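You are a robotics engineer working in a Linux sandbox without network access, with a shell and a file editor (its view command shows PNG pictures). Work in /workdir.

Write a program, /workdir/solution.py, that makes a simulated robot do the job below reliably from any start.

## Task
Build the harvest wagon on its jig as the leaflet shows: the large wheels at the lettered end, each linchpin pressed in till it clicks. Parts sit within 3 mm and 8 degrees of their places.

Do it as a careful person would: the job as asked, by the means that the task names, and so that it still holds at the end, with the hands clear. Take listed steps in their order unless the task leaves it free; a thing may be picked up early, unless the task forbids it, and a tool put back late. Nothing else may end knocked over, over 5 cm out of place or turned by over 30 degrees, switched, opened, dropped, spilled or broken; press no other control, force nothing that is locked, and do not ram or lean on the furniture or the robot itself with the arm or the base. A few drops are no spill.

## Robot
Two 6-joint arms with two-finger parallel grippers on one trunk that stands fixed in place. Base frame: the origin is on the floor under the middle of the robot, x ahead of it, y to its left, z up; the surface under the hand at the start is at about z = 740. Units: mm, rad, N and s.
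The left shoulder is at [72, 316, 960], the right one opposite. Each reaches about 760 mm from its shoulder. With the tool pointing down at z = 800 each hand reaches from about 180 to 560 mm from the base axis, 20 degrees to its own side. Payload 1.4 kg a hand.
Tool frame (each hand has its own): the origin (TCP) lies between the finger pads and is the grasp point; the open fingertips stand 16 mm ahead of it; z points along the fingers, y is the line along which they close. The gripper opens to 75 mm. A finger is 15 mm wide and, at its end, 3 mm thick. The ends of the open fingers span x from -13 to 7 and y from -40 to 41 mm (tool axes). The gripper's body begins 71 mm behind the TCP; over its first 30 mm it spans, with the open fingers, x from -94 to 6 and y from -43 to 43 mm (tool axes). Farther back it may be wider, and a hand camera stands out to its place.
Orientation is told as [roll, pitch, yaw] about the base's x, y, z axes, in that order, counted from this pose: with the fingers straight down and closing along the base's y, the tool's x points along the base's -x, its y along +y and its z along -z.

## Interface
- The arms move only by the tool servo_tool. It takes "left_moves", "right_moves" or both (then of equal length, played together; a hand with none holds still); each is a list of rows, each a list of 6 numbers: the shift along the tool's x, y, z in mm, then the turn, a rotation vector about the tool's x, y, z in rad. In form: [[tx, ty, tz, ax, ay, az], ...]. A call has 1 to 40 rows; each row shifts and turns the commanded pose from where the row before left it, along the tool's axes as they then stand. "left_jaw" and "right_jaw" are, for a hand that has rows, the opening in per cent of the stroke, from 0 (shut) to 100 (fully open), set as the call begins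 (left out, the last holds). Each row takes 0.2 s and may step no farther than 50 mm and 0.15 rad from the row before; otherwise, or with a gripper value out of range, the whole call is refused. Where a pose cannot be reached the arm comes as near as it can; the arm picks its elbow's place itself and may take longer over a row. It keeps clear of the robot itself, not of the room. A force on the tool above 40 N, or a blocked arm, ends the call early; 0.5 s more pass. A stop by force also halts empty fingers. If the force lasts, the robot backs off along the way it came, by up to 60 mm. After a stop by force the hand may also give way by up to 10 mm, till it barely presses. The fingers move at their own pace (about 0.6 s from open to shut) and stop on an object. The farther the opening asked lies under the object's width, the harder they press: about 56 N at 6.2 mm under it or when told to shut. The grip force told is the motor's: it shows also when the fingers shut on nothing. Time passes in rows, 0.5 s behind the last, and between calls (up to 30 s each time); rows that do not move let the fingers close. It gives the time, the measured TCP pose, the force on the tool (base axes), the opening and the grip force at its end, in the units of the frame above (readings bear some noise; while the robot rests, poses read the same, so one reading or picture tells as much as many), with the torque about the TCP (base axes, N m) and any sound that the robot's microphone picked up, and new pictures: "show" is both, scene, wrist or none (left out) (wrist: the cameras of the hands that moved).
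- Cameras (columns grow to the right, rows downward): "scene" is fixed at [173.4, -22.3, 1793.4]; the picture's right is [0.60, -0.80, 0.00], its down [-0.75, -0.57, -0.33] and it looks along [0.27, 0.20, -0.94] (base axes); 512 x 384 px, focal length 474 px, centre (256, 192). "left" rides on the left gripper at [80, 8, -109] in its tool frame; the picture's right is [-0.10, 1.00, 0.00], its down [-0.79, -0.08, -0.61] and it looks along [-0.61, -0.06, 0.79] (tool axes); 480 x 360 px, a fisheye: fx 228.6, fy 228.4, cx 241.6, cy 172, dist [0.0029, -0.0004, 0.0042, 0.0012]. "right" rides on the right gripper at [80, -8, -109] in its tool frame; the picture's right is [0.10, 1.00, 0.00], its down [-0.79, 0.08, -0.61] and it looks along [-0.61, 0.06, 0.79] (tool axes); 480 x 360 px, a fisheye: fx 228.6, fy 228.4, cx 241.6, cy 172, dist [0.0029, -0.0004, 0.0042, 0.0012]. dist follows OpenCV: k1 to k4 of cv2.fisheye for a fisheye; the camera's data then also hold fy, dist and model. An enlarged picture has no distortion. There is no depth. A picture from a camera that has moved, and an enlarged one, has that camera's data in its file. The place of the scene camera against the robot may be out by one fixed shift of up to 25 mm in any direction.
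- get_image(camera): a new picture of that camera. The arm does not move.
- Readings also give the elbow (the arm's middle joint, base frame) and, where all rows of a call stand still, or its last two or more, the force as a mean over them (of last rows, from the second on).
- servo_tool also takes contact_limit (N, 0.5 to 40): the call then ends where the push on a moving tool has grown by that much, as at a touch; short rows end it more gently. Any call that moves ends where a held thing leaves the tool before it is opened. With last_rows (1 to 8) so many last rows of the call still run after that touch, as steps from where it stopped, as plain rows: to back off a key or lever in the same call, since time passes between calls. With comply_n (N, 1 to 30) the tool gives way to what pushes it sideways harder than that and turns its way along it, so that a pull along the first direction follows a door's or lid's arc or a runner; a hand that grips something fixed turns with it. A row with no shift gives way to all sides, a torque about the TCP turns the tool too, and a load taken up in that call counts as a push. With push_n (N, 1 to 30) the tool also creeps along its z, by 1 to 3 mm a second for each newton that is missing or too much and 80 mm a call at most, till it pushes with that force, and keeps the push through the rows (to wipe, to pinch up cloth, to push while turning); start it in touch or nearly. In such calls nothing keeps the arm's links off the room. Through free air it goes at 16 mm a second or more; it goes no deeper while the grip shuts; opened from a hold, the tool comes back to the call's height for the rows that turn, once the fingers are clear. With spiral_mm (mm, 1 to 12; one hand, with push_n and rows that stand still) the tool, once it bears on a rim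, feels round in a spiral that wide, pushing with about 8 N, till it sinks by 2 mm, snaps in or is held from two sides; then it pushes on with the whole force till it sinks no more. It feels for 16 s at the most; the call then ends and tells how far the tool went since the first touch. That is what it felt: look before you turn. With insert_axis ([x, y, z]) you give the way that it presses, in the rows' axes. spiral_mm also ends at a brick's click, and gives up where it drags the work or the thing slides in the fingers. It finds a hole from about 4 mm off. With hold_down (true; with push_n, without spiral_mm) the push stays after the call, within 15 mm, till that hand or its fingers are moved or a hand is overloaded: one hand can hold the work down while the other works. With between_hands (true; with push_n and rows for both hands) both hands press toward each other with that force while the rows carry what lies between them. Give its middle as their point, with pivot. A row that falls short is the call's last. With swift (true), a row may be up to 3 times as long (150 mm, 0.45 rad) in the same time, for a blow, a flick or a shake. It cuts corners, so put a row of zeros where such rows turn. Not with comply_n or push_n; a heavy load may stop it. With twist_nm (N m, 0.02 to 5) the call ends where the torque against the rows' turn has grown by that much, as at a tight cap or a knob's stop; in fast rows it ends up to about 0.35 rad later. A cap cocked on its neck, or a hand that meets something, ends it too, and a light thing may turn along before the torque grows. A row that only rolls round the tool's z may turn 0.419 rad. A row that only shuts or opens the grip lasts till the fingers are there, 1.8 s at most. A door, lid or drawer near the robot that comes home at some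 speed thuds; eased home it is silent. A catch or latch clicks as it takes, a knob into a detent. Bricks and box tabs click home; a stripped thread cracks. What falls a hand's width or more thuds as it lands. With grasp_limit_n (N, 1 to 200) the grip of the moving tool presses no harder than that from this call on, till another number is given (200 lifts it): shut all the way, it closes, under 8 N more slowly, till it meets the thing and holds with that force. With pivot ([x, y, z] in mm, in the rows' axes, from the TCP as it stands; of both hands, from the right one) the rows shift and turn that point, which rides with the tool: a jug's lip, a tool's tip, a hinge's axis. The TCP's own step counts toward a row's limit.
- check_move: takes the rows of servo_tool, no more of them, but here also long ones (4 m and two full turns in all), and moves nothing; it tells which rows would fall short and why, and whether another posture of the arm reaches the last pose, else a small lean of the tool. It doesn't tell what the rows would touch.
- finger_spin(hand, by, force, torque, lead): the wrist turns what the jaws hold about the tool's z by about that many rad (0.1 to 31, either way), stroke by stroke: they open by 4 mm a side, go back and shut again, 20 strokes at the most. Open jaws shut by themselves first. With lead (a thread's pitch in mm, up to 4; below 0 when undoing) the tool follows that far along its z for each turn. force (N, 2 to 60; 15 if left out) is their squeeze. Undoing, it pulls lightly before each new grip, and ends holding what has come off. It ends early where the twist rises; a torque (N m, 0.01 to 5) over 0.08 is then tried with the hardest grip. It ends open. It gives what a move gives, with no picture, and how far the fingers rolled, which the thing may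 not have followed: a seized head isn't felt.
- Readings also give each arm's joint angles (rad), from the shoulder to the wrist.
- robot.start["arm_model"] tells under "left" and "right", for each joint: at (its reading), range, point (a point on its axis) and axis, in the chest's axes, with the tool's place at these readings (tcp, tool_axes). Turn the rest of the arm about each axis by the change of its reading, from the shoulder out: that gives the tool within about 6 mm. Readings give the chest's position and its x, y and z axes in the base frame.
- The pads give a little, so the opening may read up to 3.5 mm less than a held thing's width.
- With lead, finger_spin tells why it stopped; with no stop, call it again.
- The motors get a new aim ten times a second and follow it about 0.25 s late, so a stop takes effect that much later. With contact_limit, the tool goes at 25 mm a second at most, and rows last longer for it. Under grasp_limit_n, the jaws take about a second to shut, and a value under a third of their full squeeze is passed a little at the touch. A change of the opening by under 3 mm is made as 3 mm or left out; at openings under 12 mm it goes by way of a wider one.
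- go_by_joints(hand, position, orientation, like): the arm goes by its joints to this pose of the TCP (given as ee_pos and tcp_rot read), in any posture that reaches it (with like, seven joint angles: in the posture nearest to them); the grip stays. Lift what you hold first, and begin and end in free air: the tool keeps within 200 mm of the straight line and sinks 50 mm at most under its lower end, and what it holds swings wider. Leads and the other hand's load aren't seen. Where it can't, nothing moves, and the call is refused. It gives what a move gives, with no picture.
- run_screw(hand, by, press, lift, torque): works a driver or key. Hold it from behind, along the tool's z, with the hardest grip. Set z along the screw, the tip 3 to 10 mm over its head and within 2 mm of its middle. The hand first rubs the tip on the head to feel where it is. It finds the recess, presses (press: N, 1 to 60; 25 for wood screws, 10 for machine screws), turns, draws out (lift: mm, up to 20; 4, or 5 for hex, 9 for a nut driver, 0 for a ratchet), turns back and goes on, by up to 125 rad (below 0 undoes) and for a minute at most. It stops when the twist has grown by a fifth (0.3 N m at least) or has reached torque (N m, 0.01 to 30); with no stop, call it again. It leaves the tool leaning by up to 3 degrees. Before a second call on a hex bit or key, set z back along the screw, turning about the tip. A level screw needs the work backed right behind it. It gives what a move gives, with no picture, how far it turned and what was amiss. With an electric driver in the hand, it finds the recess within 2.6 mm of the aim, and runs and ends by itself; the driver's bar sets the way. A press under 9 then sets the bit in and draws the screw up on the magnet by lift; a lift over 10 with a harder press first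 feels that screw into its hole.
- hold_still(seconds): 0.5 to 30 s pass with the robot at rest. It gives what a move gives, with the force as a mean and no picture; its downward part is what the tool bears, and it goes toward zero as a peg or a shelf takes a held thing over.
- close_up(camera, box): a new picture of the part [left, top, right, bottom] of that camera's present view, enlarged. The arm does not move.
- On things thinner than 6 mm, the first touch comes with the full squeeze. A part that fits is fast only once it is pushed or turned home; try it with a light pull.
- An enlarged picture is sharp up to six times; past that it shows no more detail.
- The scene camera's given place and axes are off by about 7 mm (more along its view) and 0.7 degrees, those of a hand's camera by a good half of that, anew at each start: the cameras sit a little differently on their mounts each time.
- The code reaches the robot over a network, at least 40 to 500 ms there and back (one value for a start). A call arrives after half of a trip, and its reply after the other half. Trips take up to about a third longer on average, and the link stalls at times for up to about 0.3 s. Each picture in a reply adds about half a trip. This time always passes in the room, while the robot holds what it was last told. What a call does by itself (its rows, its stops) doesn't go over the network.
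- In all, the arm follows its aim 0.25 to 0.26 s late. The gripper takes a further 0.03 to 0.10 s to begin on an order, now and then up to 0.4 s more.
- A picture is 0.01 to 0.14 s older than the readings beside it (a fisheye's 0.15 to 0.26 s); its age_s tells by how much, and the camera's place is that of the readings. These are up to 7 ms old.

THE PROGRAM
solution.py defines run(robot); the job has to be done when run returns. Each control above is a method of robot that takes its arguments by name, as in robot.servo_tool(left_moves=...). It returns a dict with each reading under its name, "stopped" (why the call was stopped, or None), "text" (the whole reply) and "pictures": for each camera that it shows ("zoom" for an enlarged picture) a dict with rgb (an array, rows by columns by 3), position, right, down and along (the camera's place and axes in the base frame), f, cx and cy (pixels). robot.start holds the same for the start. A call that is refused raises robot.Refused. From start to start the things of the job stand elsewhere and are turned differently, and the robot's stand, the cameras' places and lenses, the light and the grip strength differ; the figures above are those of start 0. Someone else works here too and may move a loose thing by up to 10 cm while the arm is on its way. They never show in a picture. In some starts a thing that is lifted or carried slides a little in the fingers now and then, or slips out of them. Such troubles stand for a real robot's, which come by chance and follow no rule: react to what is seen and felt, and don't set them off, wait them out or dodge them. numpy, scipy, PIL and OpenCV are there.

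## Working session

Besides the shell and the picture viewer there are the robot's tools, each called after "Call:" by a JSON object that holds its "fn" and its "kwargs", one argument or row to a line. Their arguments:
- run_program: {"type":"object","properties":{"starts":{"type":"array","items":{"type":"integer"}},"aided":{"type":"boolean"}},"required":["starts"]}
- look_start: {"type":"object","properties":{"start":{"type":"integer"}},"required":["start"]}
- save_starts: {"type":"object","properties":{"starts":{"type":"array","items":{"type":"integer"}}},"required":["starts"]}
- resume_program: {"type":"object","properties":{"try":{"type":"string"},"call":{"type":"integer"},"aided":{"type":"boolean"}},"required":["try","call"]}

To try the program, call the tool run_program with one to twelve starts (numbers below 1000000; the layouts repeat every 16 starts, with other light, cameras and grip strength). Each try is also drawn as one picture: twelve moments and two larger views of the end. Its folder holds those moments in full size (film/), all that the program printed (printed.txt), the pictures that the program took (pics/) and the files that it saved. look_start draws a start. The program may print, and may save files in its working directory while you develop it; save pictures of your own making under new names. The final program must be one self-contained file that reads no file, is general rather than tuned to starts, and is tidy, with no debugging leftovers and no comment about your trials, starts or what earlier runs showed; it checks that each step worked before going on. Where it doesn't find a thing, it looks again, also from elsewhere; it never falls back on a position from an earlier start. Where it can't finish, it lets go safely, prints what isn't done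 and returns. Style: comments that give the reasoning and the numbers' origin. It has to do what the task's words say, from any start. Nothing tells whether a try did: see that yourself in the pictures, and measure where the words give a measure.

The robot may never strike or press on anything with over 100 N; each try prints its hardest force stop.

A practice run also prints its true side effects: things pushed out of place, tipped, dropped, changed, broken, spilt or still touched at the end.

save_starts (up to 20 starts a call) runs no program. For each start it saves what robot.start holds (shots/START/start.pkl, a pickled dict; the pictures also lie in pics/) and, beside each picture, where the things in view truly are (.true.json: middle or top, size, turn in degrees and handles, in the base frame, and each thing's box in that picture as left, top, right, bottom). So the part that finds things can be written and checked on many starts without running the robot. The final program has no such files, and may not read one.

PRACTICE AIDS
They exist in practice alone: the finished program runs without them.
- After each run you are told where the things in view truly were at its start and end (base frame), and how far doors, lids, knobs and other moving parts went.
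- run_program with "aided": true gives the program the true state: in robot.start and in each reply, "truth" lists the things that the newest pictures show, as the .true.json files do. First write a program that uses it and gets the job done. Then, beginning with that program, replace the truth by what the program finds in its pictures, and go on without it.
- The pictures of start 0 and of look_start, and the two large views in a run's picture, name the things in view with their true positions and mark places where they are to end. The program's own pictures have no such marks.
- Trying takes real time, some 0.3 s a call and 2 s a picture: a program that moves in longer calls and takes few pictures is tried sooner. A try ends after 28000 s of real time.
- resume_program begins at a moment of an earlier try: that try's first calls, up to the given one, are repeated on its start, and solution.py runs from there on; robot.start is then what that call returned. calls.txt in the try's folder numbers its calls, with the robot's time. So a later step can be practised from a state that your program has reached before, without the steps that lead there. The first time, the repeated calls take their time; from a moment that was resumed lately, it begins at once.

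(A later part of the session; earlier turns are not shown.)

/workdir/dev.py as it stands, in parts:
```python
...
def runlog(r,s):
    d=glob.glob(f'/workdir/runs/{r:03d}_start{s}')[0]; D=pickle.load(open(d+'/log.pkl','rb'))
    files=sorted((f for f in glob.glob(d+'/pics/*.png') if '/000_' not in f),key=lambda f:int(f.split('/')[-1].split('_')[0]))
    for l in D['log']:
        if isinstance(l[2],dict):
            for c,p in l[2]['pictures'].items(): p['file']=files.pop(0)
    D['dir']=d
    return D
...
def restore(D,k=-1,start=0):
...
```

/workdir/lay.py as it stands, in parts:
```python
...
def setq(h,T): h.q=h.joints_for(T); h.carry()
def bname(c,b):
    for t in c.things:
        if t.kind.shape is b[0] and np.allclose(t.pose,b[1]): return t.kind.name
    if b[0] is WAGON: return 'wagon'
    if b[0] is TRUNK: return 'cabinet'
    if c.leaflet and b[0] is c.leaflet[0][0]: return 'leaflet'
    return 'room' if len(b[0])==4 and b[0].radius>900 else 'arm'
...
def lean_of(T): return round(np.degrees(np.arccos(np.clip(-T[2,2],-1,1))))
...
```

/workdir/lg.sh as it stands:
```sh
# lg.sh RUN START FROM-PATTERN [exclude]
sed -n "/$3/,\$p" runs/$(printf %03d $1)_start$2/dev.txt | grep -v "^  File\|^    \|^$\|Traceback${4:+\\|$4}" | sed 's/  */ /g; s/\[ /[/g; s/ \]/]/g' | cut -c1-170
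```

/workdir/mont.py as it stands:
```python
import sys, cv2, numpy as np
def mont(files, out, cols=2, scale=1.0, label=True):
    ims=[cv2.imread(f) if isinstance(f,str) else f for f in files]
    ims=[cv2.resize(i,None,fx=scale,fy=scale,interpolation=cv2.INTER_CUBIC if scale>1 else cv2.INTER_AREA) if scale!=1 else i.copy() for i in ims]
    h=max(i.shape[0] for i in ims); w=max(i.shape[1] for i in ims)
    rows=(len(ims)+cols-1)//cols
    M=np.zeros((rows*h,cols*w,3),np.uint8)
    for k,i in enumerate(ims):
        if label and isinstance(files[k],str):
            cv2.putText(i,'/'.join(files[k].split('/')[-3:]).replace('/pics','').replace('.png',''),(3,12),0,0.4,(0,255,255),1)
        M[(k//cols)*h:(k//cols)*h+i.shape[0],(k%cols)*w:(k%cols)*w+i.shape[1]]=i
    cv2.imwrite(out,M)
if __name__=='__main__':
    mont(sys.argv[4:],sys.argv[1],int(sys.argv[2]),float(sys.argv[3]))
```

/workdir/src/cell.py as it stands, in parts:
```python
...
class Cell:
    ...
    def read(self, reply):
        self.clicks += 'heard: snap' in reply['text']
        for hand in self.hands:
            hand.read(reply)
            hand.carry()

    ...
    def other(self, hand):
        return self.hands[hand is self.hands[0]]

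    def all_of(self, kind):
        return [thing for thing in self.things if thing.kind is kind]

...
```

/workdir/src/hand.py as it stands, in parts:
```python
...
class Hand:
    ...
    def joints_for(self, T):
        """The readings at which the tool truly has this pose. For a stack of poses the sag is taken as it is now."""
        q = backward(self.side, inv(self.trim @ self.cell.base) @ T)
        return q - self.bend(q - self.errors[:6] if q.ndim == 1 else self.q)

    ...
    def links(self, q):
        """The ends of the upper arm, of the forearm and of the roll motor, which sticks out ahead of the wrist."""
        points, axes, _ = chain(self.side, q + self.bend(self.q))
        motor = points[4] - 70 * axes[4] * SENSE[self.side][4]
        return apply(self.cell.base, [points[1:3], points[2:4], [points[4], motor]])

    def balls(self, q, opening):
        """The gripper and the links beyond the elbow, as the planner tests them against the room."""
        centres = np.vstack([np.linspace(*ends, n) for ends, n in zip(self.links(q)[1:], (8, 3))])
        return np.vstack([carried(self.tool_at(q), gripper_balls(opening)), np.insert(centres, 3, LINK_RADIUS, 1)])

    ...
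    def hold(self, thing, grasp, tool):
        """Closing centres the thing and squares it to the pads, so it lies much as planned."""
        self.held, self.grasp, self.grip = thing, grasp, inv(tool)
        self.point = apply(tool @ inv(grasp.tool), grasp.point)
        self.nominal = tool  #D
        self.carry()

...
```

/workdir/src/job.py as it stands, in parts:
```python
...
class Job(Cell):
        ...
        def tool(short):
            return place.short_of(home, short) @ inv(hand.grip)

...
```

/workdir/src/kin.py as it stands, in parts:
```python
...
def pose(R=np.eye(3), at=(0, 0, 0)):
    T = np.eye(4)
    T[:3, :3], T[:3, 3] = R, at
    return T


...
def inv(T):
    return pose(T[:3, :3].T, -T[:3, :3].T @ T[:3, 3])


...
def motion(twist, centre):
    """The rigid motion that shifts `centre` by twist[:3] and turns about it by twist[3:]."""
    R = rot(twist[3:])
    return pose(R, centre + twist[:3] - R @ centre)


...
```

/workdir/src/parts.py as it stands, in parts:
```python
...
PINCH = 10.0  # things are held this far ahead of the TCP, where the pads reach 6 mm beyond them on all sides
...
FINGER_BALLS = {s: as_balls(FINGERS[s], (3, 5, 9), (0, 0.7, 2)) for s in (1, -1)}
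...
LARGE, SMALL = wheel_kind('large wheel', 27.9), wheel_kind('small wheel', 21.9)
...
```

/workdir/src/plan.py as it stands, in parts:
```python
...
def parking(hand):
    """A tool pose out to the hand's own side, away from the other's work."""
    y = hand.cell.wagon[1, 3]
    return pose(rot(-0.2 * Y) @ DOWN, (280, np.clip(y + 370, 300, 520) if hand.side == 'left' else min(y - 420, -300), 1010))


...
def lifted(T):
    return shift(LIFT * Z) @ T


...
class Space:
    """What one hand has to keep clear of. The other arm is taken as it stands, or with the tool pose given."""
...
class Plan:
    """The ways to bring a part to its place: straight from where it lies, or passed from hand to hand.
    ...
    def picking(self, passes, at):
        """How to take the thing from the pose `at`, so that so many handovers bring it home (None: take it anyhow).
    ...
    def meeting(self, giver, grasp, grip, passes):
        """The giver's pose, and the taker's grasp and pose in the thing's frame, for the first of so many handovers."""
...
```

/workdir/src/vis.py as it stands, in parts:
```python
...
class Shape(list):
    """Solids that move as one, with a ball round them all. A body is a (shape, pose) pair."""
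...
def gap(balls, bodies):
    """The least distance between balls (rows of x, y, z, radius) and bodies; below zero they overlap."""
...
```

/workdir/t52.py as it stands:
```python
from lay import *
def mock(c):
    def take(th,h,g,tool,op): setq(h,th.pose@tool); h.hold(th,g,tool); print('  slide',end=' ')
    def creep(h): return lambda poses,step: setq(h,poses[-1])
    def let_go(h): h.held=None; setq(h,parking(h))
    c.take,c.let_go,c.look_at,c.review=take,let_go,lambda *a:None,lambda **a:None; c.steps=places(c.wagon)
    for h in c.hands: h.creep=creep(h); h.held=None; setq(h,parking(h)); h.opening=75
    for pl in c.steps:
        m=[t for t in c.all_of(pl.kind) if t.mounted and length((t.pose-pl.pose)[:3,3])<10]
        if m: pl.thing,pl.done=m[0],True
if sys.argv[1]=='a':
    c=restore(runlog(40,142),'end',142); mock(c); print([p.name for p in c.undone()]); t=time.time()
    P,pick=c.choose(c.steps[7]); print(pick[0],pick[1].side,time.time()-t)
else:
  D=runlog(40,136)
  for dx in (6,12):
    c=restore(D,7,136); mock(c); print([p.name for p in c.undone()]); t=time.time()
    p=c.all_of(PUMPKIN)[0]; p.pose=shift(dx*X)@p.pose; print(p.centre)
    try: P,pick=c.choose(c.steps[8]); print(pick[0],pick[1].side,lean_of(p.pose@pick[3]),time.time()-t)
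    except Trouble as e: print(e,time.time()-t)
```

```bash
cd /workdir; ls runs/042_start171; bash lg.sh 42 171 '===== front right wheel' 'review|search' | cut -c1-190 | head -70
```

```text
calls.txt
dev.txt
film
film.png
pics
printed.txt
solution.py
[259 509s] ===== front right wheel
[259 509s] pick small wheel [558.92 -52.46 768.67] left lean 15.0 [0. 0. 0.] 43.8
[263 520s] fit SMALL look_at pics [263] agree 0.96 n 266/286 move [0.09 0.03 1.87] [-0.25 0.28 -0.3] sd [0.23 0.18 0.48]
[264 525s] settle [-1.17 -1.59 -0.24] lead [-1.3 2.7 -10.6 7.7 -2.6 1.1]
[265 529s] settle [0.92 -0.12 1.74] lead [-1. 1.9 -6.7 5.3 -2.3 0.7]
[266 529s] fit SMALL look_at pics [266] agree 0.96 n 258/275 move [1.14 0.31 -0.15] [0.09 0.21 0.07] sd [0.2 0.19 0.39]
[267 532s] settle [0.83 -0.92 2.7] lead [-1.2 3.2 -6.1 5.4 -2.2 0.2]
[268 534s] settle [0.31 -0.6 2.11] lead [-1.3 6.9 -11.3 8.9 -2.2 -0.2]
[268 534s] at [0.45 -1.03 -1.91 0.01 0. -0.]
[269 536s] opening 42.4 43.8
[269 536s] TROUBLE front right wheel the left arm cannot reach that far
[270 538s] TROUBLE front right wheel the left arm cannot reach that far
[272 545s] fit WAGON sight_wagon pics [272] agree 0.88 n 410/516 move [-0.5 0.46 -0.61] [0.01 0.01 -0.33] sd [0.31 0.31 0.98]
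[273 545s] review rack 0.2 0.08 56 351 [-4.6 11.68 0. 0. 0. -0.06]
[274 545s] review rack 0.92 0.62 289 304 [-0.28 1.21 0.07 -0. -0. -0.]
[275 545s] review pin block 0.89 0.54 284 311 [-1.82 -4.23 0.22 0. 0.01 -0.01]
[276 545s] review stake side 0.74 0.4 249 560 [0.29 -1.07 0.02 0. 0. 0.]
[277 545s] review pumpkin 0.88 0.7 133 154 [-0.05 -0.06 0.18 0. 0. 0.01]
[278 545s] review linchpin 0.91 0.78 56 64 [-0.04 0.05 0.01 -0. -0. 0.01]
[279 545s] review linchpin 0.93 0.75 59 65 [0.05 -0.02 0.01 -0. 0. -0.01]
[280 545s] fit SMALL check_grip pics [280] agree 0.45 n 120/276 move [0.46 -0.35 -7.01] [-0.31 16.87 1.74] sd [0.56 0.14 0.53]
[280 545s] grip [0.9 -0.32 19.47] [-0.12 16.87 -1.82]
[280 545s] hand over [404.08 7.07 887.07] leans [np.float64(45.0), np.float64(53.0)] [0. 0. 0.] 43.8
[283 561s] fit SMALL check_grip pics [283] agree 1.00 n 306/306 move [-0.73 -0.37 0.22] [-2.57 3.86 0.39] sd [0.12 0.13 0.37]
[283 561s] grip [1.63 0.11 19.58] [-0.58 20.32 -4.92]
[286 569s] fit SMALL line_up pics [286] agree 0.95 n 205/215 move [-1.5 -1.65 -1.5] [0.21 0.33 0.24] sd [0.51 0.17 0.19]
[287 573s] settle [0.28 0.03 -0.61] lead [0.1 -1.3 -0.7 1.9 -0.7 0.9]
[288 573s] fit SMALL line_up pics [288] agree 0.91 n 163/181 move [0.24 -0.06 -0.12] [0.08 0.12 0.1] sd [0.51 0.19 0.17]
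[289 578s] settle [-0.43 0.11 0.03] lead [-0.3 -0.7 -2.1 3.9 -1. 2.1]
[290 578s] fit SMALL line_up pics [290] agree 0.90 n 152/171 move [0.13 -0.51 -0.33] [0.05 0.07 0.06] sd [0.54 0.22 0.16]
[291 581s] settle [0.84 0.27 1.13] lead [0. -0.6 -0.3 2.2 -1. 1.1]
[292 583s] settle [-0.27 -0.14 -0.65] lead [-0.2 -1.1 -0.3 2. -1.5 1.2]
[292 583s] at [0.41 -0.55 0.22 0. -0. -0.]
[293 584s] opening 42.8 43.8
[297 592s] fit SMALL check_grip pics [297] agree 0.90 n 174/207 move [-0.32 -0.22 0.53] [-0.01 0.09 0.05] sd [0.54 0.2 0.13]
[297 592s] grip [-0.27 -0.02 9.4] [0.04 0.09 -0.04]
[297 592s] lay down [461.95 8.52 752.52]
[300 607s] TEXT ["right hand out of reach, approached as far as the arm can: row 1 (row 1: the arm can't take that pose from this posture; short by 0.0 mm and 0.052 rad)"
[301 608s] TROUBLE front right wheel a pose was out of reach
<run_path>.Trouble: a pose was out of reach
During handling of the above exception, another exception occurred:
ValueError: <<run_path>.Thing object at 0x7f7280416e00> is not in list
```

```bash
cd /workdir; bash lg.sh 42 165 '===== front right wheel' 'review|search|settle|fit ' | cut -c1-190 | head -50; echo; grep -B9 "TROUBLE" runs/042_start160/dev.txt | grep -v "review\|search" | cut -c1-170; echo; grep -B22 "TROUBLE" runs/042_start172/dev.txt | grep -v "review\|search" | cut -c1-170
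```

```text
[272 620s] ===== front right wheel
[272 620s] pick small wheel [588.01 30.7 767.57] right lean 37.0 [16.9 0. 0.] 8.8
[276 636s] fit SMALL look_at pics [276] agree 0.86 n 130/152 move [-1.93 -1.23 1.41] [-0.83 -0.12 -0.53] sd [0.9 0.19 0.45]
[277 642s] settle [0.11 0.57 -0.49] lead [-0.5 -5.7 7.1 -5.6 -0.4 0.4]
[278 642s] fit SMALL look_at pics [278] agree 0.79 n 184/233 move [-0.8 0.05 -0.01] [0.1 0.09 0.07] sd [0.83 0.19 0.37]
[279 645s] settle [2. -0.35 4.13] lead [0.2 -4.8 10.7 -8.5 -0.6 1.1]
[280 648s] settle [-0.55 -0.66 -0.95] lead [0.3 -3.8 7.4 -6.2 -0.8 1.7]
[280 648s] at [1.07 -0.58 0.39 0. -0. -0.]
[281 649s] opening 8.4 8.8
[283 651s] fit SMALL check_grip pics [283] agree 0.98 n 121/123 move [0.55 0.02 0.47] [0.46 -1.65 0.36] sd [1.19 0.22 0.92]
[283 651s] grip [-0.72 -0.06 10.95] [-0.4 -1.7 -0.14]
[283 651s] lay down [346.79 38.11 755.36]
[287 680s] TROUBLE front right wheel the small wheel has to be taken anew
[299 698s] fit WAGON sight_wagon pics [299] agree 0.93 n 433/531 move [0.07 0.1 -0.17] [0.01 0.01 -0.58] sd [0.32 0.49 0.99]
[300 698s] review rack 0.91 0.55 364 388 [-1.83 -1.77 0.83 0.01 -0.01 0.01]
[301 698s] review rack 0.99 0.66 303 305 [-0.06 0.76 0.55 0.01 0. -0.]
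[302 698s] review pin block 0.98 0.64 233 239 [-0.36 0.47 0.09 0. 0. 0.]
[303 698s] review stake side 0.86 0.6 330 533 [1.27 1.59 0.01 -0. 0. -0.02]
[304 698s] review stake side 0.77 0.45 288 602 [-0.21 -1.28 0.1 -0. -0. 0.]
[305 698s] review pumpkin 0.94 0.75 139 152 [-0.06 -0.06 0.17 -0. 0. 0.01]
[306 698s] review linchpin 0.9 0.77 54 63 [-0.04 0.01 0.01 0. 0. 0.01]
[307 698s] review linchpin 0.85 0.71 51 63 [0. 0.05 -0. 0. -0. -0.01]
[308 698s] review small wheel 0.92 0.71 215 241 [3.8 -7.99 0.51 0.01 -0. -0.05]
[308 698s] pick small wheel [350.43 29.2 752.62] right lean 15.0 [0. 0. 0.] 43.8
[311 716s] fit SMALL look_at pics [311] agree 0.98 n 356/362 move [-1.54 -0.77 0.86] [-0.24 0.12 -1.91] sd [0.22 0.14 0.29]
[312 721s] settle [-0.49 -1. -1.64] lead [0.2 -4.7 6.4 -5.5 -1.6 1.1]
[313 725s] settle [-0.42 -0.94 -0.32] lead [0.7 -3.7 4.1 -3.9 -0.6 1.9]
[314 725s] fit SMALL look_at pics [314] agree 0.97 n 314/326 move [-0.59 0.26 -0.01] [-0.06 0.04 -0.79] sd [0.23 0.13 0.25]
[315 729s] settle [-0.04 -0.08 1.57] lead [0.8 -1.6 2.6 -3.3 -0.3 2.2]
[316 731s] settle [-1.32 0.25 -0.64] lead [-0.2 -1.2 0.8 -1.8 -0.9 0.7]
[316 731s] at [1.22 0.79 0.34 0. -0. 0.]
[317 733s] opening 42.6 43.8
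[319 734s] fit SMALL check_grip pics [319] agree 0.99 n 254/269 move [0.71 0.28 0.92] [-0.06 0.13 -0.] sd [0.3 0.17 0.3]
[319 734s] grip [-0.97 -0.05 11.8] [-0. 0.14 0.]
[319 734s] lay down [347.43 -11.89 752.52]
[323 755s] TROUBLE front right wheel the small wheel has to be taken anew
[334 770s] fit WAGON sight_wagon pics [334] agree 0.93 n 432/532 move [0.06 0.09 -0.15] [0.02 0.01 -0.58] sd [0.32 0.49 0.98]
[335 770s] review rack 0.94 0.55 371 389 [-0.19 -0.25 0.62 0. -0. -0.]
[336 770s] review rack 0.94 0.62 291 306 [-0.04 -0.26 0.51 0. 0. 0.]
[337 770s] review pin block 0.99 0.64 267 273 [-0.04 -0.08 0.11 0. 0. -0.]
[338 770s] review stake side 0.84 0.58 324 533 [0.2 0.2 -0.06 -0. 0. 0.]
[339 770s] review stake side 0.79 0.46 300 607 [0.03 -0.27 0.16 -0. 0. -0.]
[340 770s] review pumpkin 0.91 0.73 138 156 [-0.06 -0.06 0.18 -0. 0. 0.]
[341 770s] review linchpin 0.89 0.75 53 63 [-0.01 -0. 0.01 0. -0. 0.]
[342 770s] review linchpin 0.85 0.71 51 63 [0. -0.04 -0.01 0. -0. 0.01]
[343 770s] review small wheel 0.06 0.04 13 224 [-0.1 -3.62 -0.06 0. -0. -0.]
[348 770s] pick small wheel [349.93 -11.29 753.13] right lean 15.0 [0. 0. 0.] 43.8
[351 796s] fit SMALL look_at pics [351] agree 0.97 n 348/357 move [-2.05 -0.21 0.36] [-0.82 0.17 -0.93] sd [0.23 0.13 0.3]
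[352 801s] settle [0.59 0. 0.02] lead [0.6 -2. 2.4 -3.2 -0.1 0.]
[353 801s] fit SMALL look_at pics [353] agree 0.97 n 314/324 move [0.19 -0.3 -0.05] [-0.04 0.05 -1.54] sd [0.24 0.13 0.27]

[341 720s]   fit WAGON look_in pics [340, 341] agree 0.93 n 120/130 move [-0.04 -0.53  0.87] [0.01 0.01 0.05] sd [0.61 1.21 0.14]
[342 720s]   fit WAGON look_in pics [342] agree 0.96 n 85/89 move [-0.6   0.51  0.05] [-0.03 -0.09  0.09] sd [0.62 0.76 0.83]
[343 720s]   fit PIN check_grip pics [341, 343] agree 0.81 n 39/49 move [-0.02  0.04  0.11] [0.08 0.1  0.01] sd [0.25 0.2  0.19]
[343 720s]    grip [ 0.78  0.13 14.4 ] [ 0.18  1.82 -0.4 ]
[343 720s]    miss [0.12 0.23 0.  ] short 0.05 tilt [-0.03  0.01  0.02]
[346 724s]   fit PIN look_at pics [346] agree 0.84 n 18/22 move [0.61 1.85 0.99] [ 0.06 -0.19 -0.59] sd [1.16 2.92 0.33]
[349 732s] ===== front right linchpin
[349 732s] pick linchpin [298.2  51.9 745.5] left lean 30.0 [-0. -0. -9.] 3.2
[353 753s]   fit PIN look_at pics [353] agree 0.00 n 0/71 move [0. 0. 0.] [0. 0. 0.] sd [6. 6. 3.]
[353 753s] TROUBLE front right linchpin the linchpin is not where it was
--
[372 782s]   fit PIN look_at pics [372] agree 0.94 n 78/85 move [-1.58  2.4   1.27] [-0.01 -0.03 -0.09] sd [0.11 0.47 1.38]
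[373 787s]       settle [ 1.17 -0.19  0.13] lead [-0.1  0.1 -2.9  0.9 -0.5  2.1]
[374 787s]   fit PIN look_at pics [374] agree 0.96 n 83/88 move [ 0.41 -0.   -0.42] [ 0.09 -0.   -0.03] sd [0.09 0.31 1.29]
[375 790s]       settle [ 0.95 -0.2   2.61] lead [ 0.5  3.3 -4.2  0.9 -0.4  1.9]
[376 793s]       settle [1.16 0.1  2.62] lead [ 1.   6.6 -5.5  1.7 -0.6  0.5]
[377 796s]       settle [ 1.86  0.05 10.55] lead [ 3.7 16.2 -4.6 -9.8  5.6  0.5]
[378 798s]       settle [1.7  0.37 9.52] lead [  5.4  25.7  -4.  -20.    9.2   0.2]
[378 798s]    at [ 6.27  1.74 -7.16  0.    0.01  0.  ]
[379 800s]    opening 0.0 11
[379 800s] TROUBLE front right linchpin the fingers missed the linchpin
--
[394 828s]   fit PIN look_at pics [394] agree 0.96 n 82/87 move [-1.66  2.71  0.68] [-0.02 -0.14  0.16] sd [0.12 0.47 1.35]
[395 833s]       settle [-0.17 -0.01 -1.19] lead [ 0.9  4.9 -4.5  0.9 -0.4  0.3]
[396 833s]   fit PIN look_at pics [396] agree 0.98 n 81/84 move [ 0.09 -0.14  0.  ] [-0.06 -0.08 -0.05] sd [0.1  0.31 1.25]
[397 836s]       settle [1.41 0.05 2.21] lead [ 1.2  7.9 -4.3 -1.1 -1.8 -0.7]
[398 838s]       settle [1.34 1.25 3.03] lead [ 1.4  9.5 -1.7 -4.8 -0.2  0.2]
[399 841s]       settle [1.4  1.33 9.73] lead [  2.4  18.1  -1.1 -12.4   4.5   0.7]
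[400 844s]       settle [2.6  1.3  9.92] lead [  4.3  25.8   1.3 -21.8  10.1   1.1]
[400 844s]    at [ 6.88  2.92 -7.14 -0.    0.02  0.  ]
[401 845s]    opening 0.0 11
[401 845s] TROUBLE front right linchpin the fingers missed the linchpin

[476 1104s]       settle [0.13 0.64 0.34] lead [ 1.9 -1.1  2.8 -2.4  3.6 -0.3]
[478 1104s]   fit WAGON look_in pics [477, 478] agree 0.92 n 403/465 move [-0.31  0.33 -0.  ] [ 0.02 -0.28  0.06] sd [0.11 0.13 0.19]
[478 1104s]   fit PUMPKIN check_grip pics [478] agree 0.40 n 76/197 move [ 0.12  0.04 -4.19] [3.16 3.42 0.26] sd [0.28 0.26 0.53]
[478 1104s]    miss [0.41 0.35 0.  ] short 20.84 tilt [ 0.08  0.48 -0.05]
[479 1113s]    miss [ 0.56 -0.34  0.  ] short 5.47 tilt [-0.17 -0.08 -0.05]
[481 1113s]   fit WAGON look_in pics [480, 481] agree 0.93 n 443/524 move [ 0.03  0.03 -0.31] [ 0.11  0.08 -0.12] sd [0.11 0.12 0.16]
[481 1113s]   fit PUMPKIN check_grip pics [481] agree 0.39 n 72/193 move [ 0.34 -0.11 -3.74] [3.08 3.61 0.2 ] sd [0.32 0.3  0.64]
[481 1113s]    miss [ 0.55 -0.38  0.  ] short 5.78 tilt [-0.28 -0.16  0.06]
[482 1118s]    stroke 4 [-2.8 -1.7  1.7] [ 0.7 -0.3  0.2]
[484 1118s]   fit WAGON look_in pics [483, 484] agree 0.92 n 419/491 move [-0.25 -0.06 -0.51] [ 0.06  0.04 -0.13] sd [0.11 0.12 0.16]
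[484 1118s]   fit PUMPKIN check_grip pics [484] agree 0.37 n 67/186 move [ 0.43 -0.14 -3.55] [2.89 3.69 0.09] sd [0.33 0.3  0.66]
[484 1118s]    miss [ 0.77 -0.4   0.  ] short 5.71 tilt [-0.43 -0.44  0.2 ]
[484 1118s]    miss [ 0.77 -0.4   0.  ] short 5.71 tilt [-0.43 -0.44  0.2 ]
[485 1124s]    stroke 8 [-0.2  0.8  1.8] [ 2.4 -0.2  0.1]
[487 1124s]   fit WAGON look_in pics [486, 487] agree 0.89 n 434/535 move [0.15 0.01 0.22] [ 0.06  0.07 -0.02] sd [0.1  0.08 0.16]
[487 1124s]   fit PUMPKIN check_grip pics [487] agree 0.36 n 70/196 move [ 0.4  -0.11 -3.69] [3.08 3.64 0.09] sd [0.36 0.31 0.75]
[487 1124s]    miss [ 0.95 -0.41  0.  ] short 5.68 tilt [-0.49 -0.59 -0.07]
[488 1130s]    stroke 8 [-2.7 -0.9  1.7] [ 1.  -0.7  1.1]
[490 1130s]   fit WAGON look_in pics [489, 490] agree 0.89 n 418/519 move [-0.02 -0.14 -0.2 ] [ 0.   -0.11  0.06] sd [0.1  0.08 0.16]
[490 1130s]   fit PUMPKIN check_grip pics [490] agree 0.40 n 77/193 move [ 0.31 -0.06 -3.83] [2.81 3.54 0.18] sd [0.32 0.29 0.67]
[490 1130s]    miss [ 1.13 -0.43  0.  ] short 5.67 tilt [-0.61 -0.36 -0.02]
[493 1134s]   fit PUMPKIN look_at pics [493] agree 0.86 n 208/248 move [-0.66 -0.05 -1.55] [0.17 0.05 7.49] sd [0.21 0.18 0.41]
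[493 1134s] TROUBLE pumpkin the pumpkin is not home
```

```bash
cd /workdir; export OMP_NUM_THREADS=1; sed -n 75,152p src/kin.py; grep -n "^ *26[89]\|^ *27[01]\|^ *300" runs/042_start171/calls.txt | cut -c1-200; grep -a "TEXT" runs/042_start171/dev.txt | cut -c1-600 | tail -2; cat devtail.py | tail -32; grep -n "pick linchpin" runs/042_start160/dev.txt | tail -4
```

```text
def motion(twist, centre):
    """The rigid motion that shifts `centre` by twist[:3] and turns about it by twist[3:]."""
    R = rot(twist[3:])
    return pose(R, centre + twist[:3] - R @ centre)


def twist_of(M, centre):
    return np.r_[apply(M, centre) - centre, rotvec(M[:3, :3])]


def between(A, B, mm, rad):
    """Poses on the straight way from A (left out) to B, at most mm and rad apart."""
    twist = twist_of(B @ inv(A), A[:3, 3])
    n = int(np.ceil(max(length(twist[:3]) / mm, length(twist[3:]) / rad, 1e-6)))
    return [motion(twist * (i + 1) / n, A[:3, 3]) @ A for i in range(n)]


def swing(a, b):
    """The shortest rotation that takes direction a to direction b."""
    axis = np.cross(a, b)
    return rot(axis / (length(axis) + 1e-12) * np.arctan2(length(axis), np.dot(a, b)))


# -------------------------------------------------------------------------------------------------- kinematics
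# Link lengths and ranges are those of robot.start["arm_model"]. Its third joint is fixed and left out here.

SHOULDER = {'left': np.array([60.0, 300.0, 960.0]), 'right': np.array([60.0, -300.0, 960.0])}
SENSE = {'left': np.array([-1, 1, 1, 1, -1, -1.0]), 'right': np.ones(6)}
UPPER_ARM, FOREARM, WRIST_LINK = 264.0, np.array([245.0, 0, 60]), 74.0
WRIST = np.array([44.0, 0, 166.3])  # from the wrist's centre to the TCP, in the tool's axes
# The ranges stop short of a straight elbow and of the wrist's two singular ends.
LOWEST = np.array([-1.9, -1.45, 0.42, -1.536, 0.25, -2.059])
HIGHEST = np.array([1.9, 2.0, 3.0, 1.536, 2.89, 2.059])


def chain(side, q):
    """A point on each joint's axis, the axes, and the tool's pose."""
    s = SENSE[side]
    R = rot(Z * q[0] * s[0])
    points, axes = [SHOULDER[side]], [Z * s[0]]
    for link, angle in (((20, 0, 0), q[1]), (UPPER_ARM * Z, q[2] - QUARTER), (FOREARM, q[3] - QUARTER)):
        points.append(points[-1] + R @ link)
        axes.append(R[:, 1])
        R = R @ rot(Y * angle)
    points += 2 * [points[-1] - WRIST_LINK * R[:, 2]]
    axes.append(-R[:, 0] * s[4])
    R = R @ rot(-X * s[4] * (q[4] - QUARTER))
    axes.append(-R[:, 2] * s[5])
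    R = R @ rot(-Z * s[5] * q[5]) @ DOWN
    return np.array(points), np.array(axes), pose(R, points[-1] + R @ WRIST)


def forward(side, q):
    return chain(side, q)[2]


def backward(side, T):
    """Joint angles (elbow up) for one pose or a stack of them; out of reach, the elbow comes out straight."""
    s = SENSE[side]
    x, y, z = np.moveaxis(T[..., :3, 3] - T[..., :3, :3] @ WRIST - SHOULDER[side], -1, 0)
    heading = np.arctan2(y, x)
    N, cos, sin = T[..., :3, :3] @ DOWN, np.cos(heading)[..., None], np.sin(heading)[..., None]
    ahead, across = cos * N[..., 0, :] + sin * N[..., 1, :], cos * N[..., 1, :] - sin * N[..., 0, :]
    pitch = np.arctan2(ahead[..., 2], N[..., 2, 2])
    roll = -np.arcsin(np.clip(across[..., 2], -1, 1))
    spin = np.arctan2(across[..., 0], across[..., 1])
    r, h = np.hypot(x, y) - 20 + WRIST_LINK * np.sin(pitch), z + WRIST_LINK * np.cos(pitch)
    fore = length(FOREARM)
    bend = np.arccos(np.clip((r * r + h * h - UPPER_ARM ** 2 - fore ** 2) / (2 * UPPER_ARM * fore), -1, 1))
    lift = np.arctan2(r, h) - np.arctan2(fore * np.sin(bend), UPPER_ARM + fore * np.cos(bend))
    elbow = bend + np.arctan2(FOREARM[2], FOREARM[0])
    flex = (pitch - lift - elbow + 2 * np.pi) % (2 * np.pi) - np.pi
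    return np.stack([heading * s[0], lift, elbow, flex, QUARTER - roll * s[4], -spin * s[5]], -1)


def room(q):
    """How far the joints are from the nearest end of their ranges."""
    return np.minimum(q - LOWEST, HIGHEST - q).min(-1)
268:268 534.4 s servo_tool
269:269 535.8 s servo_tool
270:270 538.3 s servo_tool
271:271 545.0 s servo_tool
300:300 606.8 s servo_tool
[222 438s] TEXT ['heard: snap'] None
[300 607s] TEXT ["right hand out of reach, approached as far as the arm can: row 1 (row 1: the arm can't take that pose from this posture; short by 0.0 mm and 0.052 rad)"] None
    for k, v in globals().items():
        if v is shape or (isinstance(v, Kind) and v.shape is shape): return k
    return 'TIPS'
def _fi(self, pictures, bodies, others, centre, *a, **k):
    _finit(self, pictures, bodies, others, centre, *a, **k)
    for p in pictures: DEV.setdefault('cams', {})[p.call] = p.camera
    tw = twist_of(self.motion, centre); who = sys._getframe(1).f_code.co_name
    sd = np.sqrt(np.diag(self.covariance))
    if who not in ('best_of', 'find_wagon', 'review') or DEV.get('all'):
        say(f'  fit {_name(bodies[0][0])} {who} pics {[p.call for p in pictures]} agree {self.agreement:.2f} n {self.count}/{self.expected} move', tw[:3], np.degrees(tw[3:]), 'sd', sd[:3])
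    for line in getattr(self, 'lines', []):
        if hasattr(line, 'home'):
            DEV.setdefault('marks', []).append((line.picture.call, _name(bodies[0][0]), who, self.agreement,
                line.picture.project(apply(self.motion, line.home)).astype(np.float32), line.found.astype(np.float32), line.normal.astype(np.float16), line.sure.astype(np.float16)))
Fit.__init__ = _fi
def dump(job):
    return dict(wagon=job.wagon, base=job.base, scene=job.scene and job.scene.lens.camera, leaflet=[b[0][0].corners for b in job.leaflet],
        things=[(t.kind.name, t.pose, t.mounted) for t in job.things], call=DEV['n'],
        hands=[dict(errors=h.errors, seat=h.seat, trim=h.trim, q=h.q, aim=h.aim, lead=h.lead, opening=h.opening, grip=h.grip,
                    held=job.things.index(h.held) if h.held else None, grasp=h.held.kind.grasps.index(h.grasp) if h.held else None) for h in job.hands])
def snap(job, tag):
    DEV.setdefault('snaps', []).append((tag, dump(job)))
_run = run
def dev_run(robot, main):
    job = Job(Rec(robot))
    try:
        main(job)
    except Exception:
        say(traceback.format_exc()); print('CRASH', traceback.format_exc().split('\n')[-2])
    snap(job, 'end')
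    say('real', round(time.time() - DEV['t0']), 'cpu', round(time.process_time()), 'pictures', sum(len(l[2]['pictures']) for l in DEV['log'] if isinstance(l[2], dict)))
    pickle.dump({k: DEV.get(k) for k in ('log', 'marks', 'snaps', 'cams', 'cands')}, open('log.pkl', 'wb'))
324:[349 732s] pick linchpin [298.2  51.9 745.5] left lean 30.0 [-0. -0. -9.] 3.2
335:[369 765s] pick linchpin [255.56  21.42 746.1 ] right lean 42.0 [ 0.  0. 11.] 11
354:[391 810s] pick linchpin [257.72  24.   745.96] right lean 42.0 [ 0.  0. 11.] 11
373:[426 856s] pick linchpin [270.86  29.95 745.49] right lean 38.0 [ 0.  0. 11.] 11
```

```bash
cd /workdir; export OMP_NUM_THREADS=1; python3 ov.py 42 160 4 0.8 372 374 380p 396 | tail -1
```

```text
3
```

View /workdir/v/a.png

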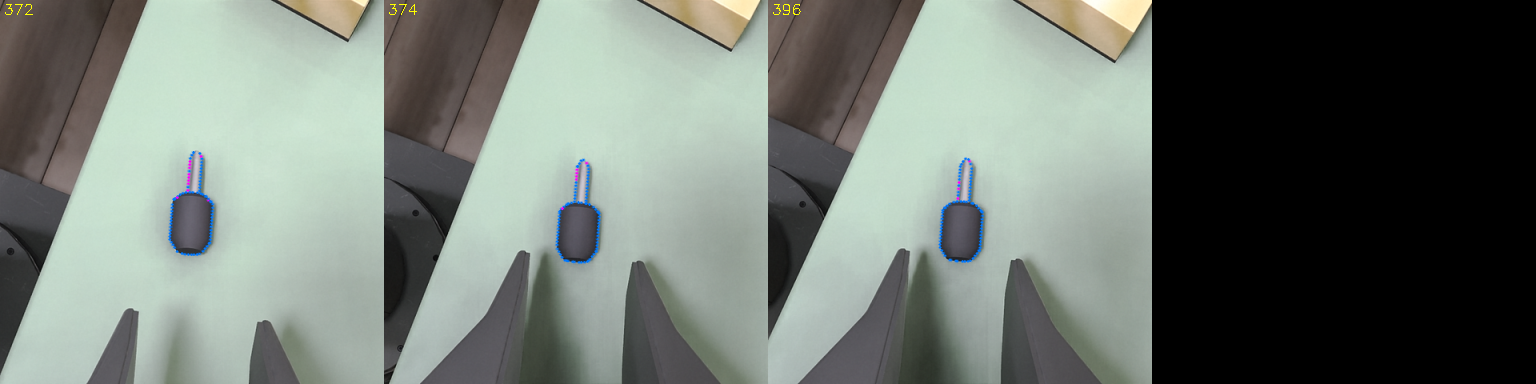

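```bash
cd /workdir; export OMP_NUM_THREADS=1; cat > t56.py <<'E'
from lay import *
D=runlog(42,160); ks=[i for i,(t,S) in enumerate(D['snaps']) if t=='trouble']
for k in ks[1:]:
    c=restore(D,k,160); h=c.hands[1]; sp=Space(h); B=h.balls(h.q,26); nf=2*len(FINGER_BALLS[1])
    print('q',h.q,'tool',h.tool[:3,3],'z',h.tool[:3,2],'x',h.tool[:3,0],'force',h.force, 'base',c.base[:3,3],'cam',(h.tool@h.mount)[:3,3]); print(h.links(h.q))
    for b in sp.bodies+sp.other:
        for nm,part in (('finger',B[:nf]),('palm',B[nf:-11]),('link',B[-11:])):
            g=gap(part,[b])
            if g<30: print('  ',nm,bname(c,b),round(g,1),[round(gap(part,[(Shape([s]),b[1])])) for s in b[0]][:5])
for call in range(373,380): print(call,D['log'][call-1][2].get('right_ft_force'),D['log'][call-1][2].get('right_wrist_torque'))
E
python3 t56.py; sed -n 36,58p src/parts.py
```

```text
q [0.58 0.75 2.18 0.   0.89 1.93] tool [261.99   6.23 764.05] z [-0.18  0.65 -0.74] x [-0.2   0.71  0.67] force [0.7 0.6 0.9] base [-16.75  -7.8   -0.25] cam [256.75  -9.45 902.05]
[[[  37.28 -298.49  960.63]
  [ 188.29 -201.87 1154.42]]

 [[ 188.29 -201.87 1154.42]
  [ 284.08 -143.05  928.61]]

 [[ 300.48 -133.22  857.12]
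  [ 357.62  -97.05  875.2 ]]]
   finger rack 17.0 [17]
   palm rack 14.1 [14]
   finger linchpin 5.5 [5, 12]
   finger room 11.6 [12, 30, 30, 30]
   palm room 9.6 [10, 30, 30, 30]
q [0.58 0.77 2.11 0.09 0.87 1.86] tool [265.19   9.67 765.28] z [-0.21  0.65 -0.73] x [-0.24  0.69  0.68] force [0.7 0.6 0.9] base [-16.75  -7.8   -0.25] cam [261.01  -7.64 903.12]
[[[  37.34 -298.58  960.63]
  [ 193.03 -200.13 1149.75]]

 [[ 193.03 -200.13 1149.75]
  [ 297.55 -136.49  929.18]]

 [[ 311.32 -128.41  856.92]
  [ 369.27  -92.16  872.02]]]
   finger rack 9.9 [10]
   palm rack 12.8 [13]
   palm stake side 25.3 [25, 27, 30, 30]
   finger linchpin 5.6 [6, 11]
   finger room 12.9 [13, 30, 30, 30]
   palm room 9.7 [10, 30, 30, 30]
373 [0.4, 1.0, -0.2] [0.01, -0.02, -0.01]
374 None None
375 [-1.2, 0.5, 2.3] [-0.13, -0.05, 0.02]
376 [-1.1, -1.2, 3.2] [-0.36, -0.2, -0.13]
377 [-3.4, -3.8, 11.0] [-1.11, -0.69, -0.57]
378 [-3.6, -4.8, 14.9] [-1.42, -0.84, -0.67]
379 [-3.3, -4.1, 12.3] [-1.13, -0.52, -0.36]

# The gripper, a little larger than life. A finger is a wedge, given by sections: z, x from, x to, thickness.
WEDGE = [(16, -3.8, 7, 2.3), (4, -14, 7.3, 4.4), (-22, -37, 7.5, 11.5), (-66, -76, 8, 28)]
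FINGERS = {s: Shape([Solid([(x, s * y, z) for z, x0, x1, thick in pair for x in (x0, x1) for y in (0, thick)])
                     for pair in zip(WEDGE, WEDGE[1:])]) for s in (1, -1)}
PALM = Shape([box((-94, 7), (-44, 44), (-101, -68)),
              lathe([(-175, 33), (-100, 33)], place=shift(-44 * X), sides=10),                  # motor
              box((-20, 80), (-13, 13), (-130, -114)),                                          # camera's stalk
              Solid(apply(pose(rot(-0.66 * Y), (80, 0, -109)), box((-12, 12), (-20, 20), (-26, 0)).corners))])
PALM_CORNERS = np.vstack([PALM[0].corners, PALM[3].corners])
# The last 12 mm of each finger as its own camera sees them; they tell where that camera sits.
TIPS = {s: Shape([Solid([(x, s * y, z) for x, z, thick in ((5.5, 16, 1.7), (-3.6, 16, 2), (6.5, 15, 2), (7, 3, 4.6),
                                                          (-14.8, 3, 4.2)) for y in (0, thick)], 'black'),
                  box((-16, 8), (-s, 6 * s), (-20, 3.5))] + FINGERS[s][1:]) for s in (1, -1)}
TIP = np.array([1.5, 0, 16])   # the middle of the shut fingers' ends
PINCH = 10.0  # things are held this far ahead of the TCP, where the pads reach 6 mm beyond them on all sides


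def as_balls(shape, spacings, radii):
    return np.vstack([np.insert(solid.skin(spacing), 3, radius, 1)
                      for solid, spacing, radius in zip(shape, spacings, radii)])
```

```bash
cd /workdir; export OMP_NUM_THREADS=1; bash lg.sh 42 165 '===== front right wheel' 'review|search|settle|fit |  at |opening|miss|stroke' | cut -c1-150 | head -24; cat > t57.py <<'E'
from lay import *
exec(open('t52.py').read().split("if sys.argv")[0])
D=runlog(42,165); print([t for t,S in D['snaps']])
ks=[i for i,(t,S) in enumerate(D['snaps']) if t==4]
c=restore(D,ks[0],165); mock(c); pl=c.steps[5]; th=[t for t in c.all_of(SMALL) if not t.mounted][0]
p=Plan(c,th,pl); print('feasible',p.feasible,[{h.side:int(np.isfinite(o[h]).sum()) for h in c.hands} for o in p.onward])
for h in c.hands: print(h.side,[(i,round(v,1)) for i,v in enumerate(p.onward[0][h]) if np.isfinite(v)])
for n in (0,1,2,None):
    k=p.picking(n,th.pose); print(n,k and (round(k[0],1),k[1].side,k[2].width,lean_of(th.pose@k[3])))
    if k and n:
        _,h,g,tool,op=k
        for d in (0,1.7,-1.7,3,-3):
            grip=motion(np.r_[0,0,0,0,np.radians(d),0],PINCH*Z)@inv(tool); m=p.meeting(h,g,grip,n); print('   ',d,m and (m[0][:3,3],m[1].width))
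E
python3 t57.py
```

```text
[272 620s] ===== front right wheel
[272 620s] pick small wheel [588.01 30.7 767.57] right lean 37.0 [16.9 0. 0.] 8.8
[276 636s] fit SMALL look_at pics [276] agree 0.86 n 130/152 move [-1.93 -1.23 1.41] [-0.83 -0.12 -0.53] sd [0.9 0.19 0.45]
[277 642s] settle [0.11 0.57 -0.49] lead [-0.5 -5.7 7.1 -5.6 -0.4 0.4]
[278 642s] fit SMALL look_at pics [278] agree 0.79 n 184/233 move [-0.8 0.05 -0.01] [0.1 0.09 0.07] sd [0.83 0.19 0.37]
[279 645s] settle [2. -0.35 4.13] lead [0.2 -4.8 10.7 -8.5 -0.6 1.1]
[280 648s] settle [-0.55 -0.66 -0.95] lead [0.3 -3.8 7.4 -6.2 -0.8 1.7]
[280 648s] at [1.07 -0.58 0.39 0. -0. -0.]
[281 649s] opening 8.4 8.8
[283 651s] fit SMALL check_grip pics [283] agree 0.98 n 121/123 move [0.55 0.02 0.47] [0.46 -1.65 0.36] sd [1.19 0.22 0.92]
[283 651s] grip [-0.72 -0.06 10.95] [-0.4 -1.7 -0.14]
[283 651s] lay down [346.79 38.11 755.36]
[287 680s] TROUBLE front right wheel the small wheel has to be taken anew
[299 698s] fit WAGON sight_wagon pics [299] agree 0.93 n 433/531 move [0.07 0.1 -0.17] [0.01 0.01 -0.58] sd [0.32 0.49 0.99]
[300 698s] review rack 0.91 0.55 364 388 [-1.83 -1.77 0.83 0.01 -0.01 0.01]
[301 698s] review rack 0.99 0.66 303 305 [-0.06 0.76 0.55 0.01 0. -0.]
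[302 698s] review pin block 0.98 0.64 233 239 [-0.36 0.47 0.09 0. 0. 0.]
[303 698s] review stake side 0.86 0.6 330 533 [1.27 1.59 0.01 -0. 0. -0.02]
[304 698s] review stake side 0.77 0.45 288 602 [-0.21 -1.28 0.1 -0. -0. 0.]
[305 698s] review pumpkin 0.94 0.75 139 152 [-0.06 -0.06 0.17 -0. 0. 0.01]
[306 698s] review linchpin 0.9 0.77 54 63 [-0.04 0.01 0.01 0. 0. 0.01]
[307 698s] review linchpin 0.85 0.71 51 63 [0. 0.05 -0. 0. -0. -0.01]
[308 698s] review small wheel 0.92 0.71 215 241 [3.8 -7.99 0.51 0.01 -0. -0.05]
[308 698s] pick small wheel [350.43 29.2 752.62] right lean 15.0 [0. 0. 0.] 43.8
['prep', 0, 1, 2, 3, 4, 'trouble', 'trouble', 'trouble', 5, 6, 7, 8, 9, 10, 'end']
feasible True [{'left': 2, 'right': 0}, {'left': 0, 'right': 31}, {'left': 31, 'right': 0}]
left [(12, np.float64(0.3)), (13, np.float64(0.6))]
right []
0 None
1 (np.float64(1.8), 'right', 8.8, 37)
    0 (array([410.11,  -8.66, 885.  ]), 43.8)
    1.7 (array([410.11,  -8.66, 885.  ]), 43.8)
    -1.7 (array([410.11,  -8.66, 885.  ]), 43.8)
    3 (array([410.11,  -8.66, 885.  ]), 43.8)
    -3 (array([410.11,  -8.66, 885.  ]), 43.8)
2 (np.float64(1.8), 'left', 8.8, 29)
    0 (array([407.64,   4.94, 888.33]), 8.8)
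    1.7 (array([407.78,   6.99, 886.76]), 8.8)
    -1.7 (array([412.44,   6.99, 886.76]), 8.8)
    3 (array([407.78,   6.99, 886.76]), 8.8)
    -3 (array([412.44,   6.99, 886.76]), 8.8)
None (np.float64(1.4), 'left', 8.8, 29)
```

```bash
cd /workdir; export OMP_NUM_THREADS=1; grep -a "pick \|lay down\|hand over\|insert\|TROUBLE\|=====\| grip " runs/042_start165/dev.txt | awk '/front right wheel/{f=1} /front left linch/{f=0} f' | cut -c1-130 | head -24; cat > t58.py <<'E'
from lay import *
exec(open('t52.py').read().split("if sys.argv")[0])
D=runlog(42,165)
ks=[i for i,(t,S) in enumerate(D['snaps']) if t==4]
c=restore(D,ks[0],165); mock(c); pl=c.steps[5]; th=[t for t in c.all_of(SMALL) if not t.mounted][0]
p=Plan(c,th,pl); _,h,g,tool,op=p.picking(1,th.pose)
for tw in ([-.72,-.06,-.05,-.007,-.03,-.002],[-.72,0,0,0,0,0],[0,0,0,-.007,0,0],[0,0,0,0,0,-.003],[.7,0,0,0,.03,0],[0,.3,1,0,0,0]):
    grip=motion(np.array(tw),11*Z)@inv(tool); t=time.time(); m=p.meeting(h,g,grip,1); print(tw,m and (m[0][:3,3],m[1].width,lean_of(m[0])),time.time()-t)
E
python3 t58.py
```

```text
[272 620s] ===== front right wheel
[272 620s] pick small wheel [588.01  30.7  767.57] right lean 37.0 [16.9  0.   0. ] 8.8
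[283 651s]    grip [-0.72 -0.06 10.95] [-0.4  -1.7  -0.14]
[283 651s] lay down [346.79  38.11 755.36]
[287 680s] TROUBLE front right wheel the small wheel has to be taken anew
[308 698s] pick small wheel [350.43  29.2  752.62] right lean 15.0 [0. 0. 0.] 43.8
[319 734s]    grip [-0.97 -0.05 11.8 ] [-0.    0.14  0.  ]
[319 734s] lay down [347.43 -11.89 752.52]
[323 755s] TROUBLE front right wheel the small wheel has to be taken anew
[348 770s] pick small wheel [349.93 -11.29 753.13] right lean 15.0 [0. 0. 0.] 43.8
[358 810s]    grip [-0.45 -0.08 11.29] [ 0.01 -0.09  0.07]
[358 810s] lay down [347.11  13.11 752.59]
[362 832s] TROUBLE front right wheel the small wheel has to be taken anew
[381 846s] pick small wheel [349.66  14.27 752.38] right lean 15.0 [0. 0. 0.] 43.8
[390 876s]    grip [ 0.69 -0.05 11.95] [-0.14 -0.    0.01]
[390 876s] hand over [403.37  -4.49 885.87] leans [np.float64(54.0), np.float64(34.0)] [0. 0. 0.] 43.8
[393 884s]    grip [ 0.71 -0.06 11.94] [-0.12  0.05  0.01]
[409 925s]    grip [ 0.91  0.08 12.  ] [0.01 0.21 0.32]
[409 925s] insert front right wheel left lean 30.0 q [ 0.48  1.    1.27  0.4   1.79 -1.11]
[413 936s]    grip [ 0.86  0.08 12.27] [-0.06  3.88  0.34]
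[417 946s]    grip [ 0.8   0.08 12.36] [-0.11  3.95  0.25]
[420 955s]    grip [ 0.8   0.08 12.3 ] [-0.14  3.81  0.25]
[-0.72, -0.06, -0.05, -0.007, -0.03, -0.002] (array([410.11,  -8.66, 885.  ]), 43.8, 60) 0.3470456600189209
[-0.72, 0, 0, 0, 0, 0] (array([410.11,  -8.66, 885.  ]), 43.8, 60) 0.34712815284729004
[0, 0, 0, -0.007, 0, 0] (array([410.11,  -8.66, 885.  ]), 43.8, 60) 0.35363173484802246
[0, 0, 0, 0, 0, -0.003] (array([410.11,  -8.66, 885.  ]), 43.8, 60) 0.3445432186126709
[0.7, 0, 0, 0, 0.03, 0] (array([410.11,  -8.66, 885.  ]), 43.8, 60) 0.3389296531677246
[0, 0.3, 1, 0, 0, 0] (array([410.11,  -8.66, 885.  ]), 43.8, 60) 0.33264708518981934
```

```bash
cd /workdir; export OMP_NUM_THREADS=1; cat > t58.py <<'E'
from lay import *
exec(open('t52.py').read().split("if sys.argv")[0])
D=runlog(42,165)
ks=[i for i,(t,S) in enumerate(D['snaps']) if t==4]
c=restore(D,ks[0],165); ops=[h.opening for h in c.hands]; qs=[h.q for h in c.hands]; mock(c); pl=c.steps[5]; th=[t for t in c.all_of(SMALL) if not t.mounted][0]
for h,o,q in zip(c.hands,ops,qs): h.opening=o; h.q=q
print(ops)
p=Plan(c,th,pl); _,h,g,tool,op=p.picking(1,th.pose); print(p.rehearsed[h,p.grasps.index(g),1][0][:3,3])
o=c.other(h); setq(o,parking(o)); setq(h,th.pose@tool); h.hold(th,g,tool); h.opening=8.4; setq(h,lifted(h.tool))
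for tw in ([0]*6,[-.72,-.06,-.05,-.007,-.03,-.002],[-.72,0,0,0,0,0],[0,0,0,0,-.03,0],[.7,0,0,0,.03,0],[0,.3,1,0,0,0]):
    grip=motion(np.array(tw,float),11*Z)@inv(tool); t=time.time(); m=p.meeting(h,g,grip,1); print(tw,m and (m[0][:3,3],m[1].width,lean_of(m[0]),h.joints_for(m[0]),o.joints_for(m[0]@grip@m[2])),time.time()-t)
E
python3 t58.py
```

```text
[55.4, 15.3]
[410.11  -8.66 885.  ]
[0, 0, 0, 0, 0, 0] (array([410.11,  -8.66, 885.  ]), 43.8, 60, array([ 0.35,  0.61,  2.  , -0.02,  0.62,  1.65]), array([ 0.35,  0.5 ,  2.4 , -0.91,  0.79,  0.84])) 0.4336967468261719
[-0.72, -0.06, -0.05, -0.007, -0.03, -0.002] (array([410.11,  -8.66, 885.  ]), 43.8, 60, array([ 0.35,  0.61,  2.  , -0.02,  0.62,  1.65]), array([ 0.34,  0.52,  2.4 , -0.96,  0.76,  0.85])) 0.3918745517730713
[-0.72, 0, 0, 0, 0, 0] (array([410.11,  -8.66, 885.  ]), 43.8, 60, array([ 0.35,  0.61,  2.  , -0.02,  0.62,  1.65]), array([ 0.35,  0.49,  2.41, -0.91,  0.79,  0.84])) 0.40046215057373047
[0, 0, 0, 0, -0.03, 0] (array([410.11,  -8.66, 885.  ]), 43.8, 60, array([ 0.35,  0.61,  2.  , -0.02,  0.62,  1.65]), array([ 0.34,  0.53,  2.4 , -0.96,  0.76,  0.86])) 0.3996453285217285
[0.7, 0, 0, 0, 0.03, 0] (array([410.11,  -8.66, 885.  ]), 43.8, 60, array([ 0.35,  0.61,  2.  , -0.02,  0.62,  1.65]), array([ 0.36,  0.47,  2.4 , -0.85,  0.82,  0.82])) 0.40045857429504395
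[0, 0.3, 1, 0, 0, 0] (array([410.11,  -8.66, 885.  ]), 43.8, 60, array([ 0.35,  0.61,  2.  , -0.02,  0.62,  1.65]), array([ 0.35,  0.5 ,  2.4 , -0.91,  0.79,  0.84])) 0.400439977645874
```

```bash
cd /workdir; export OMP_NUM_THREADS=1; sed -i 's/h.opening=o; h.q=q/h.opening=o; h.q=q; h.untrim()/; s/^p=Plan(c,th,pl); _/p=Plan(c,th,pl); print([[(i,round(v,1)) for i,v in enumerate(p.onward[0][h]) if np.isfinite(v)] for h in c.hands],[(n,k and (k[1].side,lean_of(th.pose@k[3]))) for n in (0,1,2,None) for k in [p.picking(n,th.pose)]]); _/' t58.py; python3 t58.py 2>&1 | cut -c1-250
```

```text
[55.4, 15.3]
[[(12, np.float64(0.4)), (13, np.float64(0.6))], []] [(0, None), (1, ('right', 37)), (2, ('left', 37)), (None, ('left', 37))]
[410.11  -8.66 885.  ]
[0, 0, 0, 0, 0, 0] (array([407.97,  -8.55, 884.72]), 43.8, 62, array([ 0.38,  0.53,  2.24, -0.47,  0.78,  1.76]), array([ 0.34,  0.55,  2.37, -1.01,  0.7 ,  0.67])) 0.36721086502075195
[-0.72, -0.06, -0.05, -0.007, -0.03, -0.002] None 3.304152250289917
[-0.72, 0, 0, 0, 0, 0] None 3.571079969406128
[0, 0, 0, 0, -0.03, 0] (array([410.11,  -8.66, 885.  ]), 43.8, 60, array([ 0.35,  0.61,  2.  , -0.02,  0.62,  1.65]), array([ 0.35,  0.53,  2.4 , -0.97,  0.78,  0.87])) 0.3641526699066162
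[0.7, 0, 0, 0, 0.03, 0] (array([410.11,  -8.66, 885.  ]), 43.8, 60, array([ 0.35,  0.61,  2.  , -0.02,  0.62,  1.65]), array([ 0.36,  0.47,  2.4 , -0.86,  0.83,  0.83])) 0.3607773780822754
[0, 0.3, 1, 0, 0, 0] (array([407.97,  -8.55, 884.72]), 43.8, 62, array([ 0.38,  0.53,  2.24, -0.47,  0.78,  1.76]), array([ 0.34,  0.55,  2.37, -1.01,  0.7 ,  0.67])) 0.366025447845459
```

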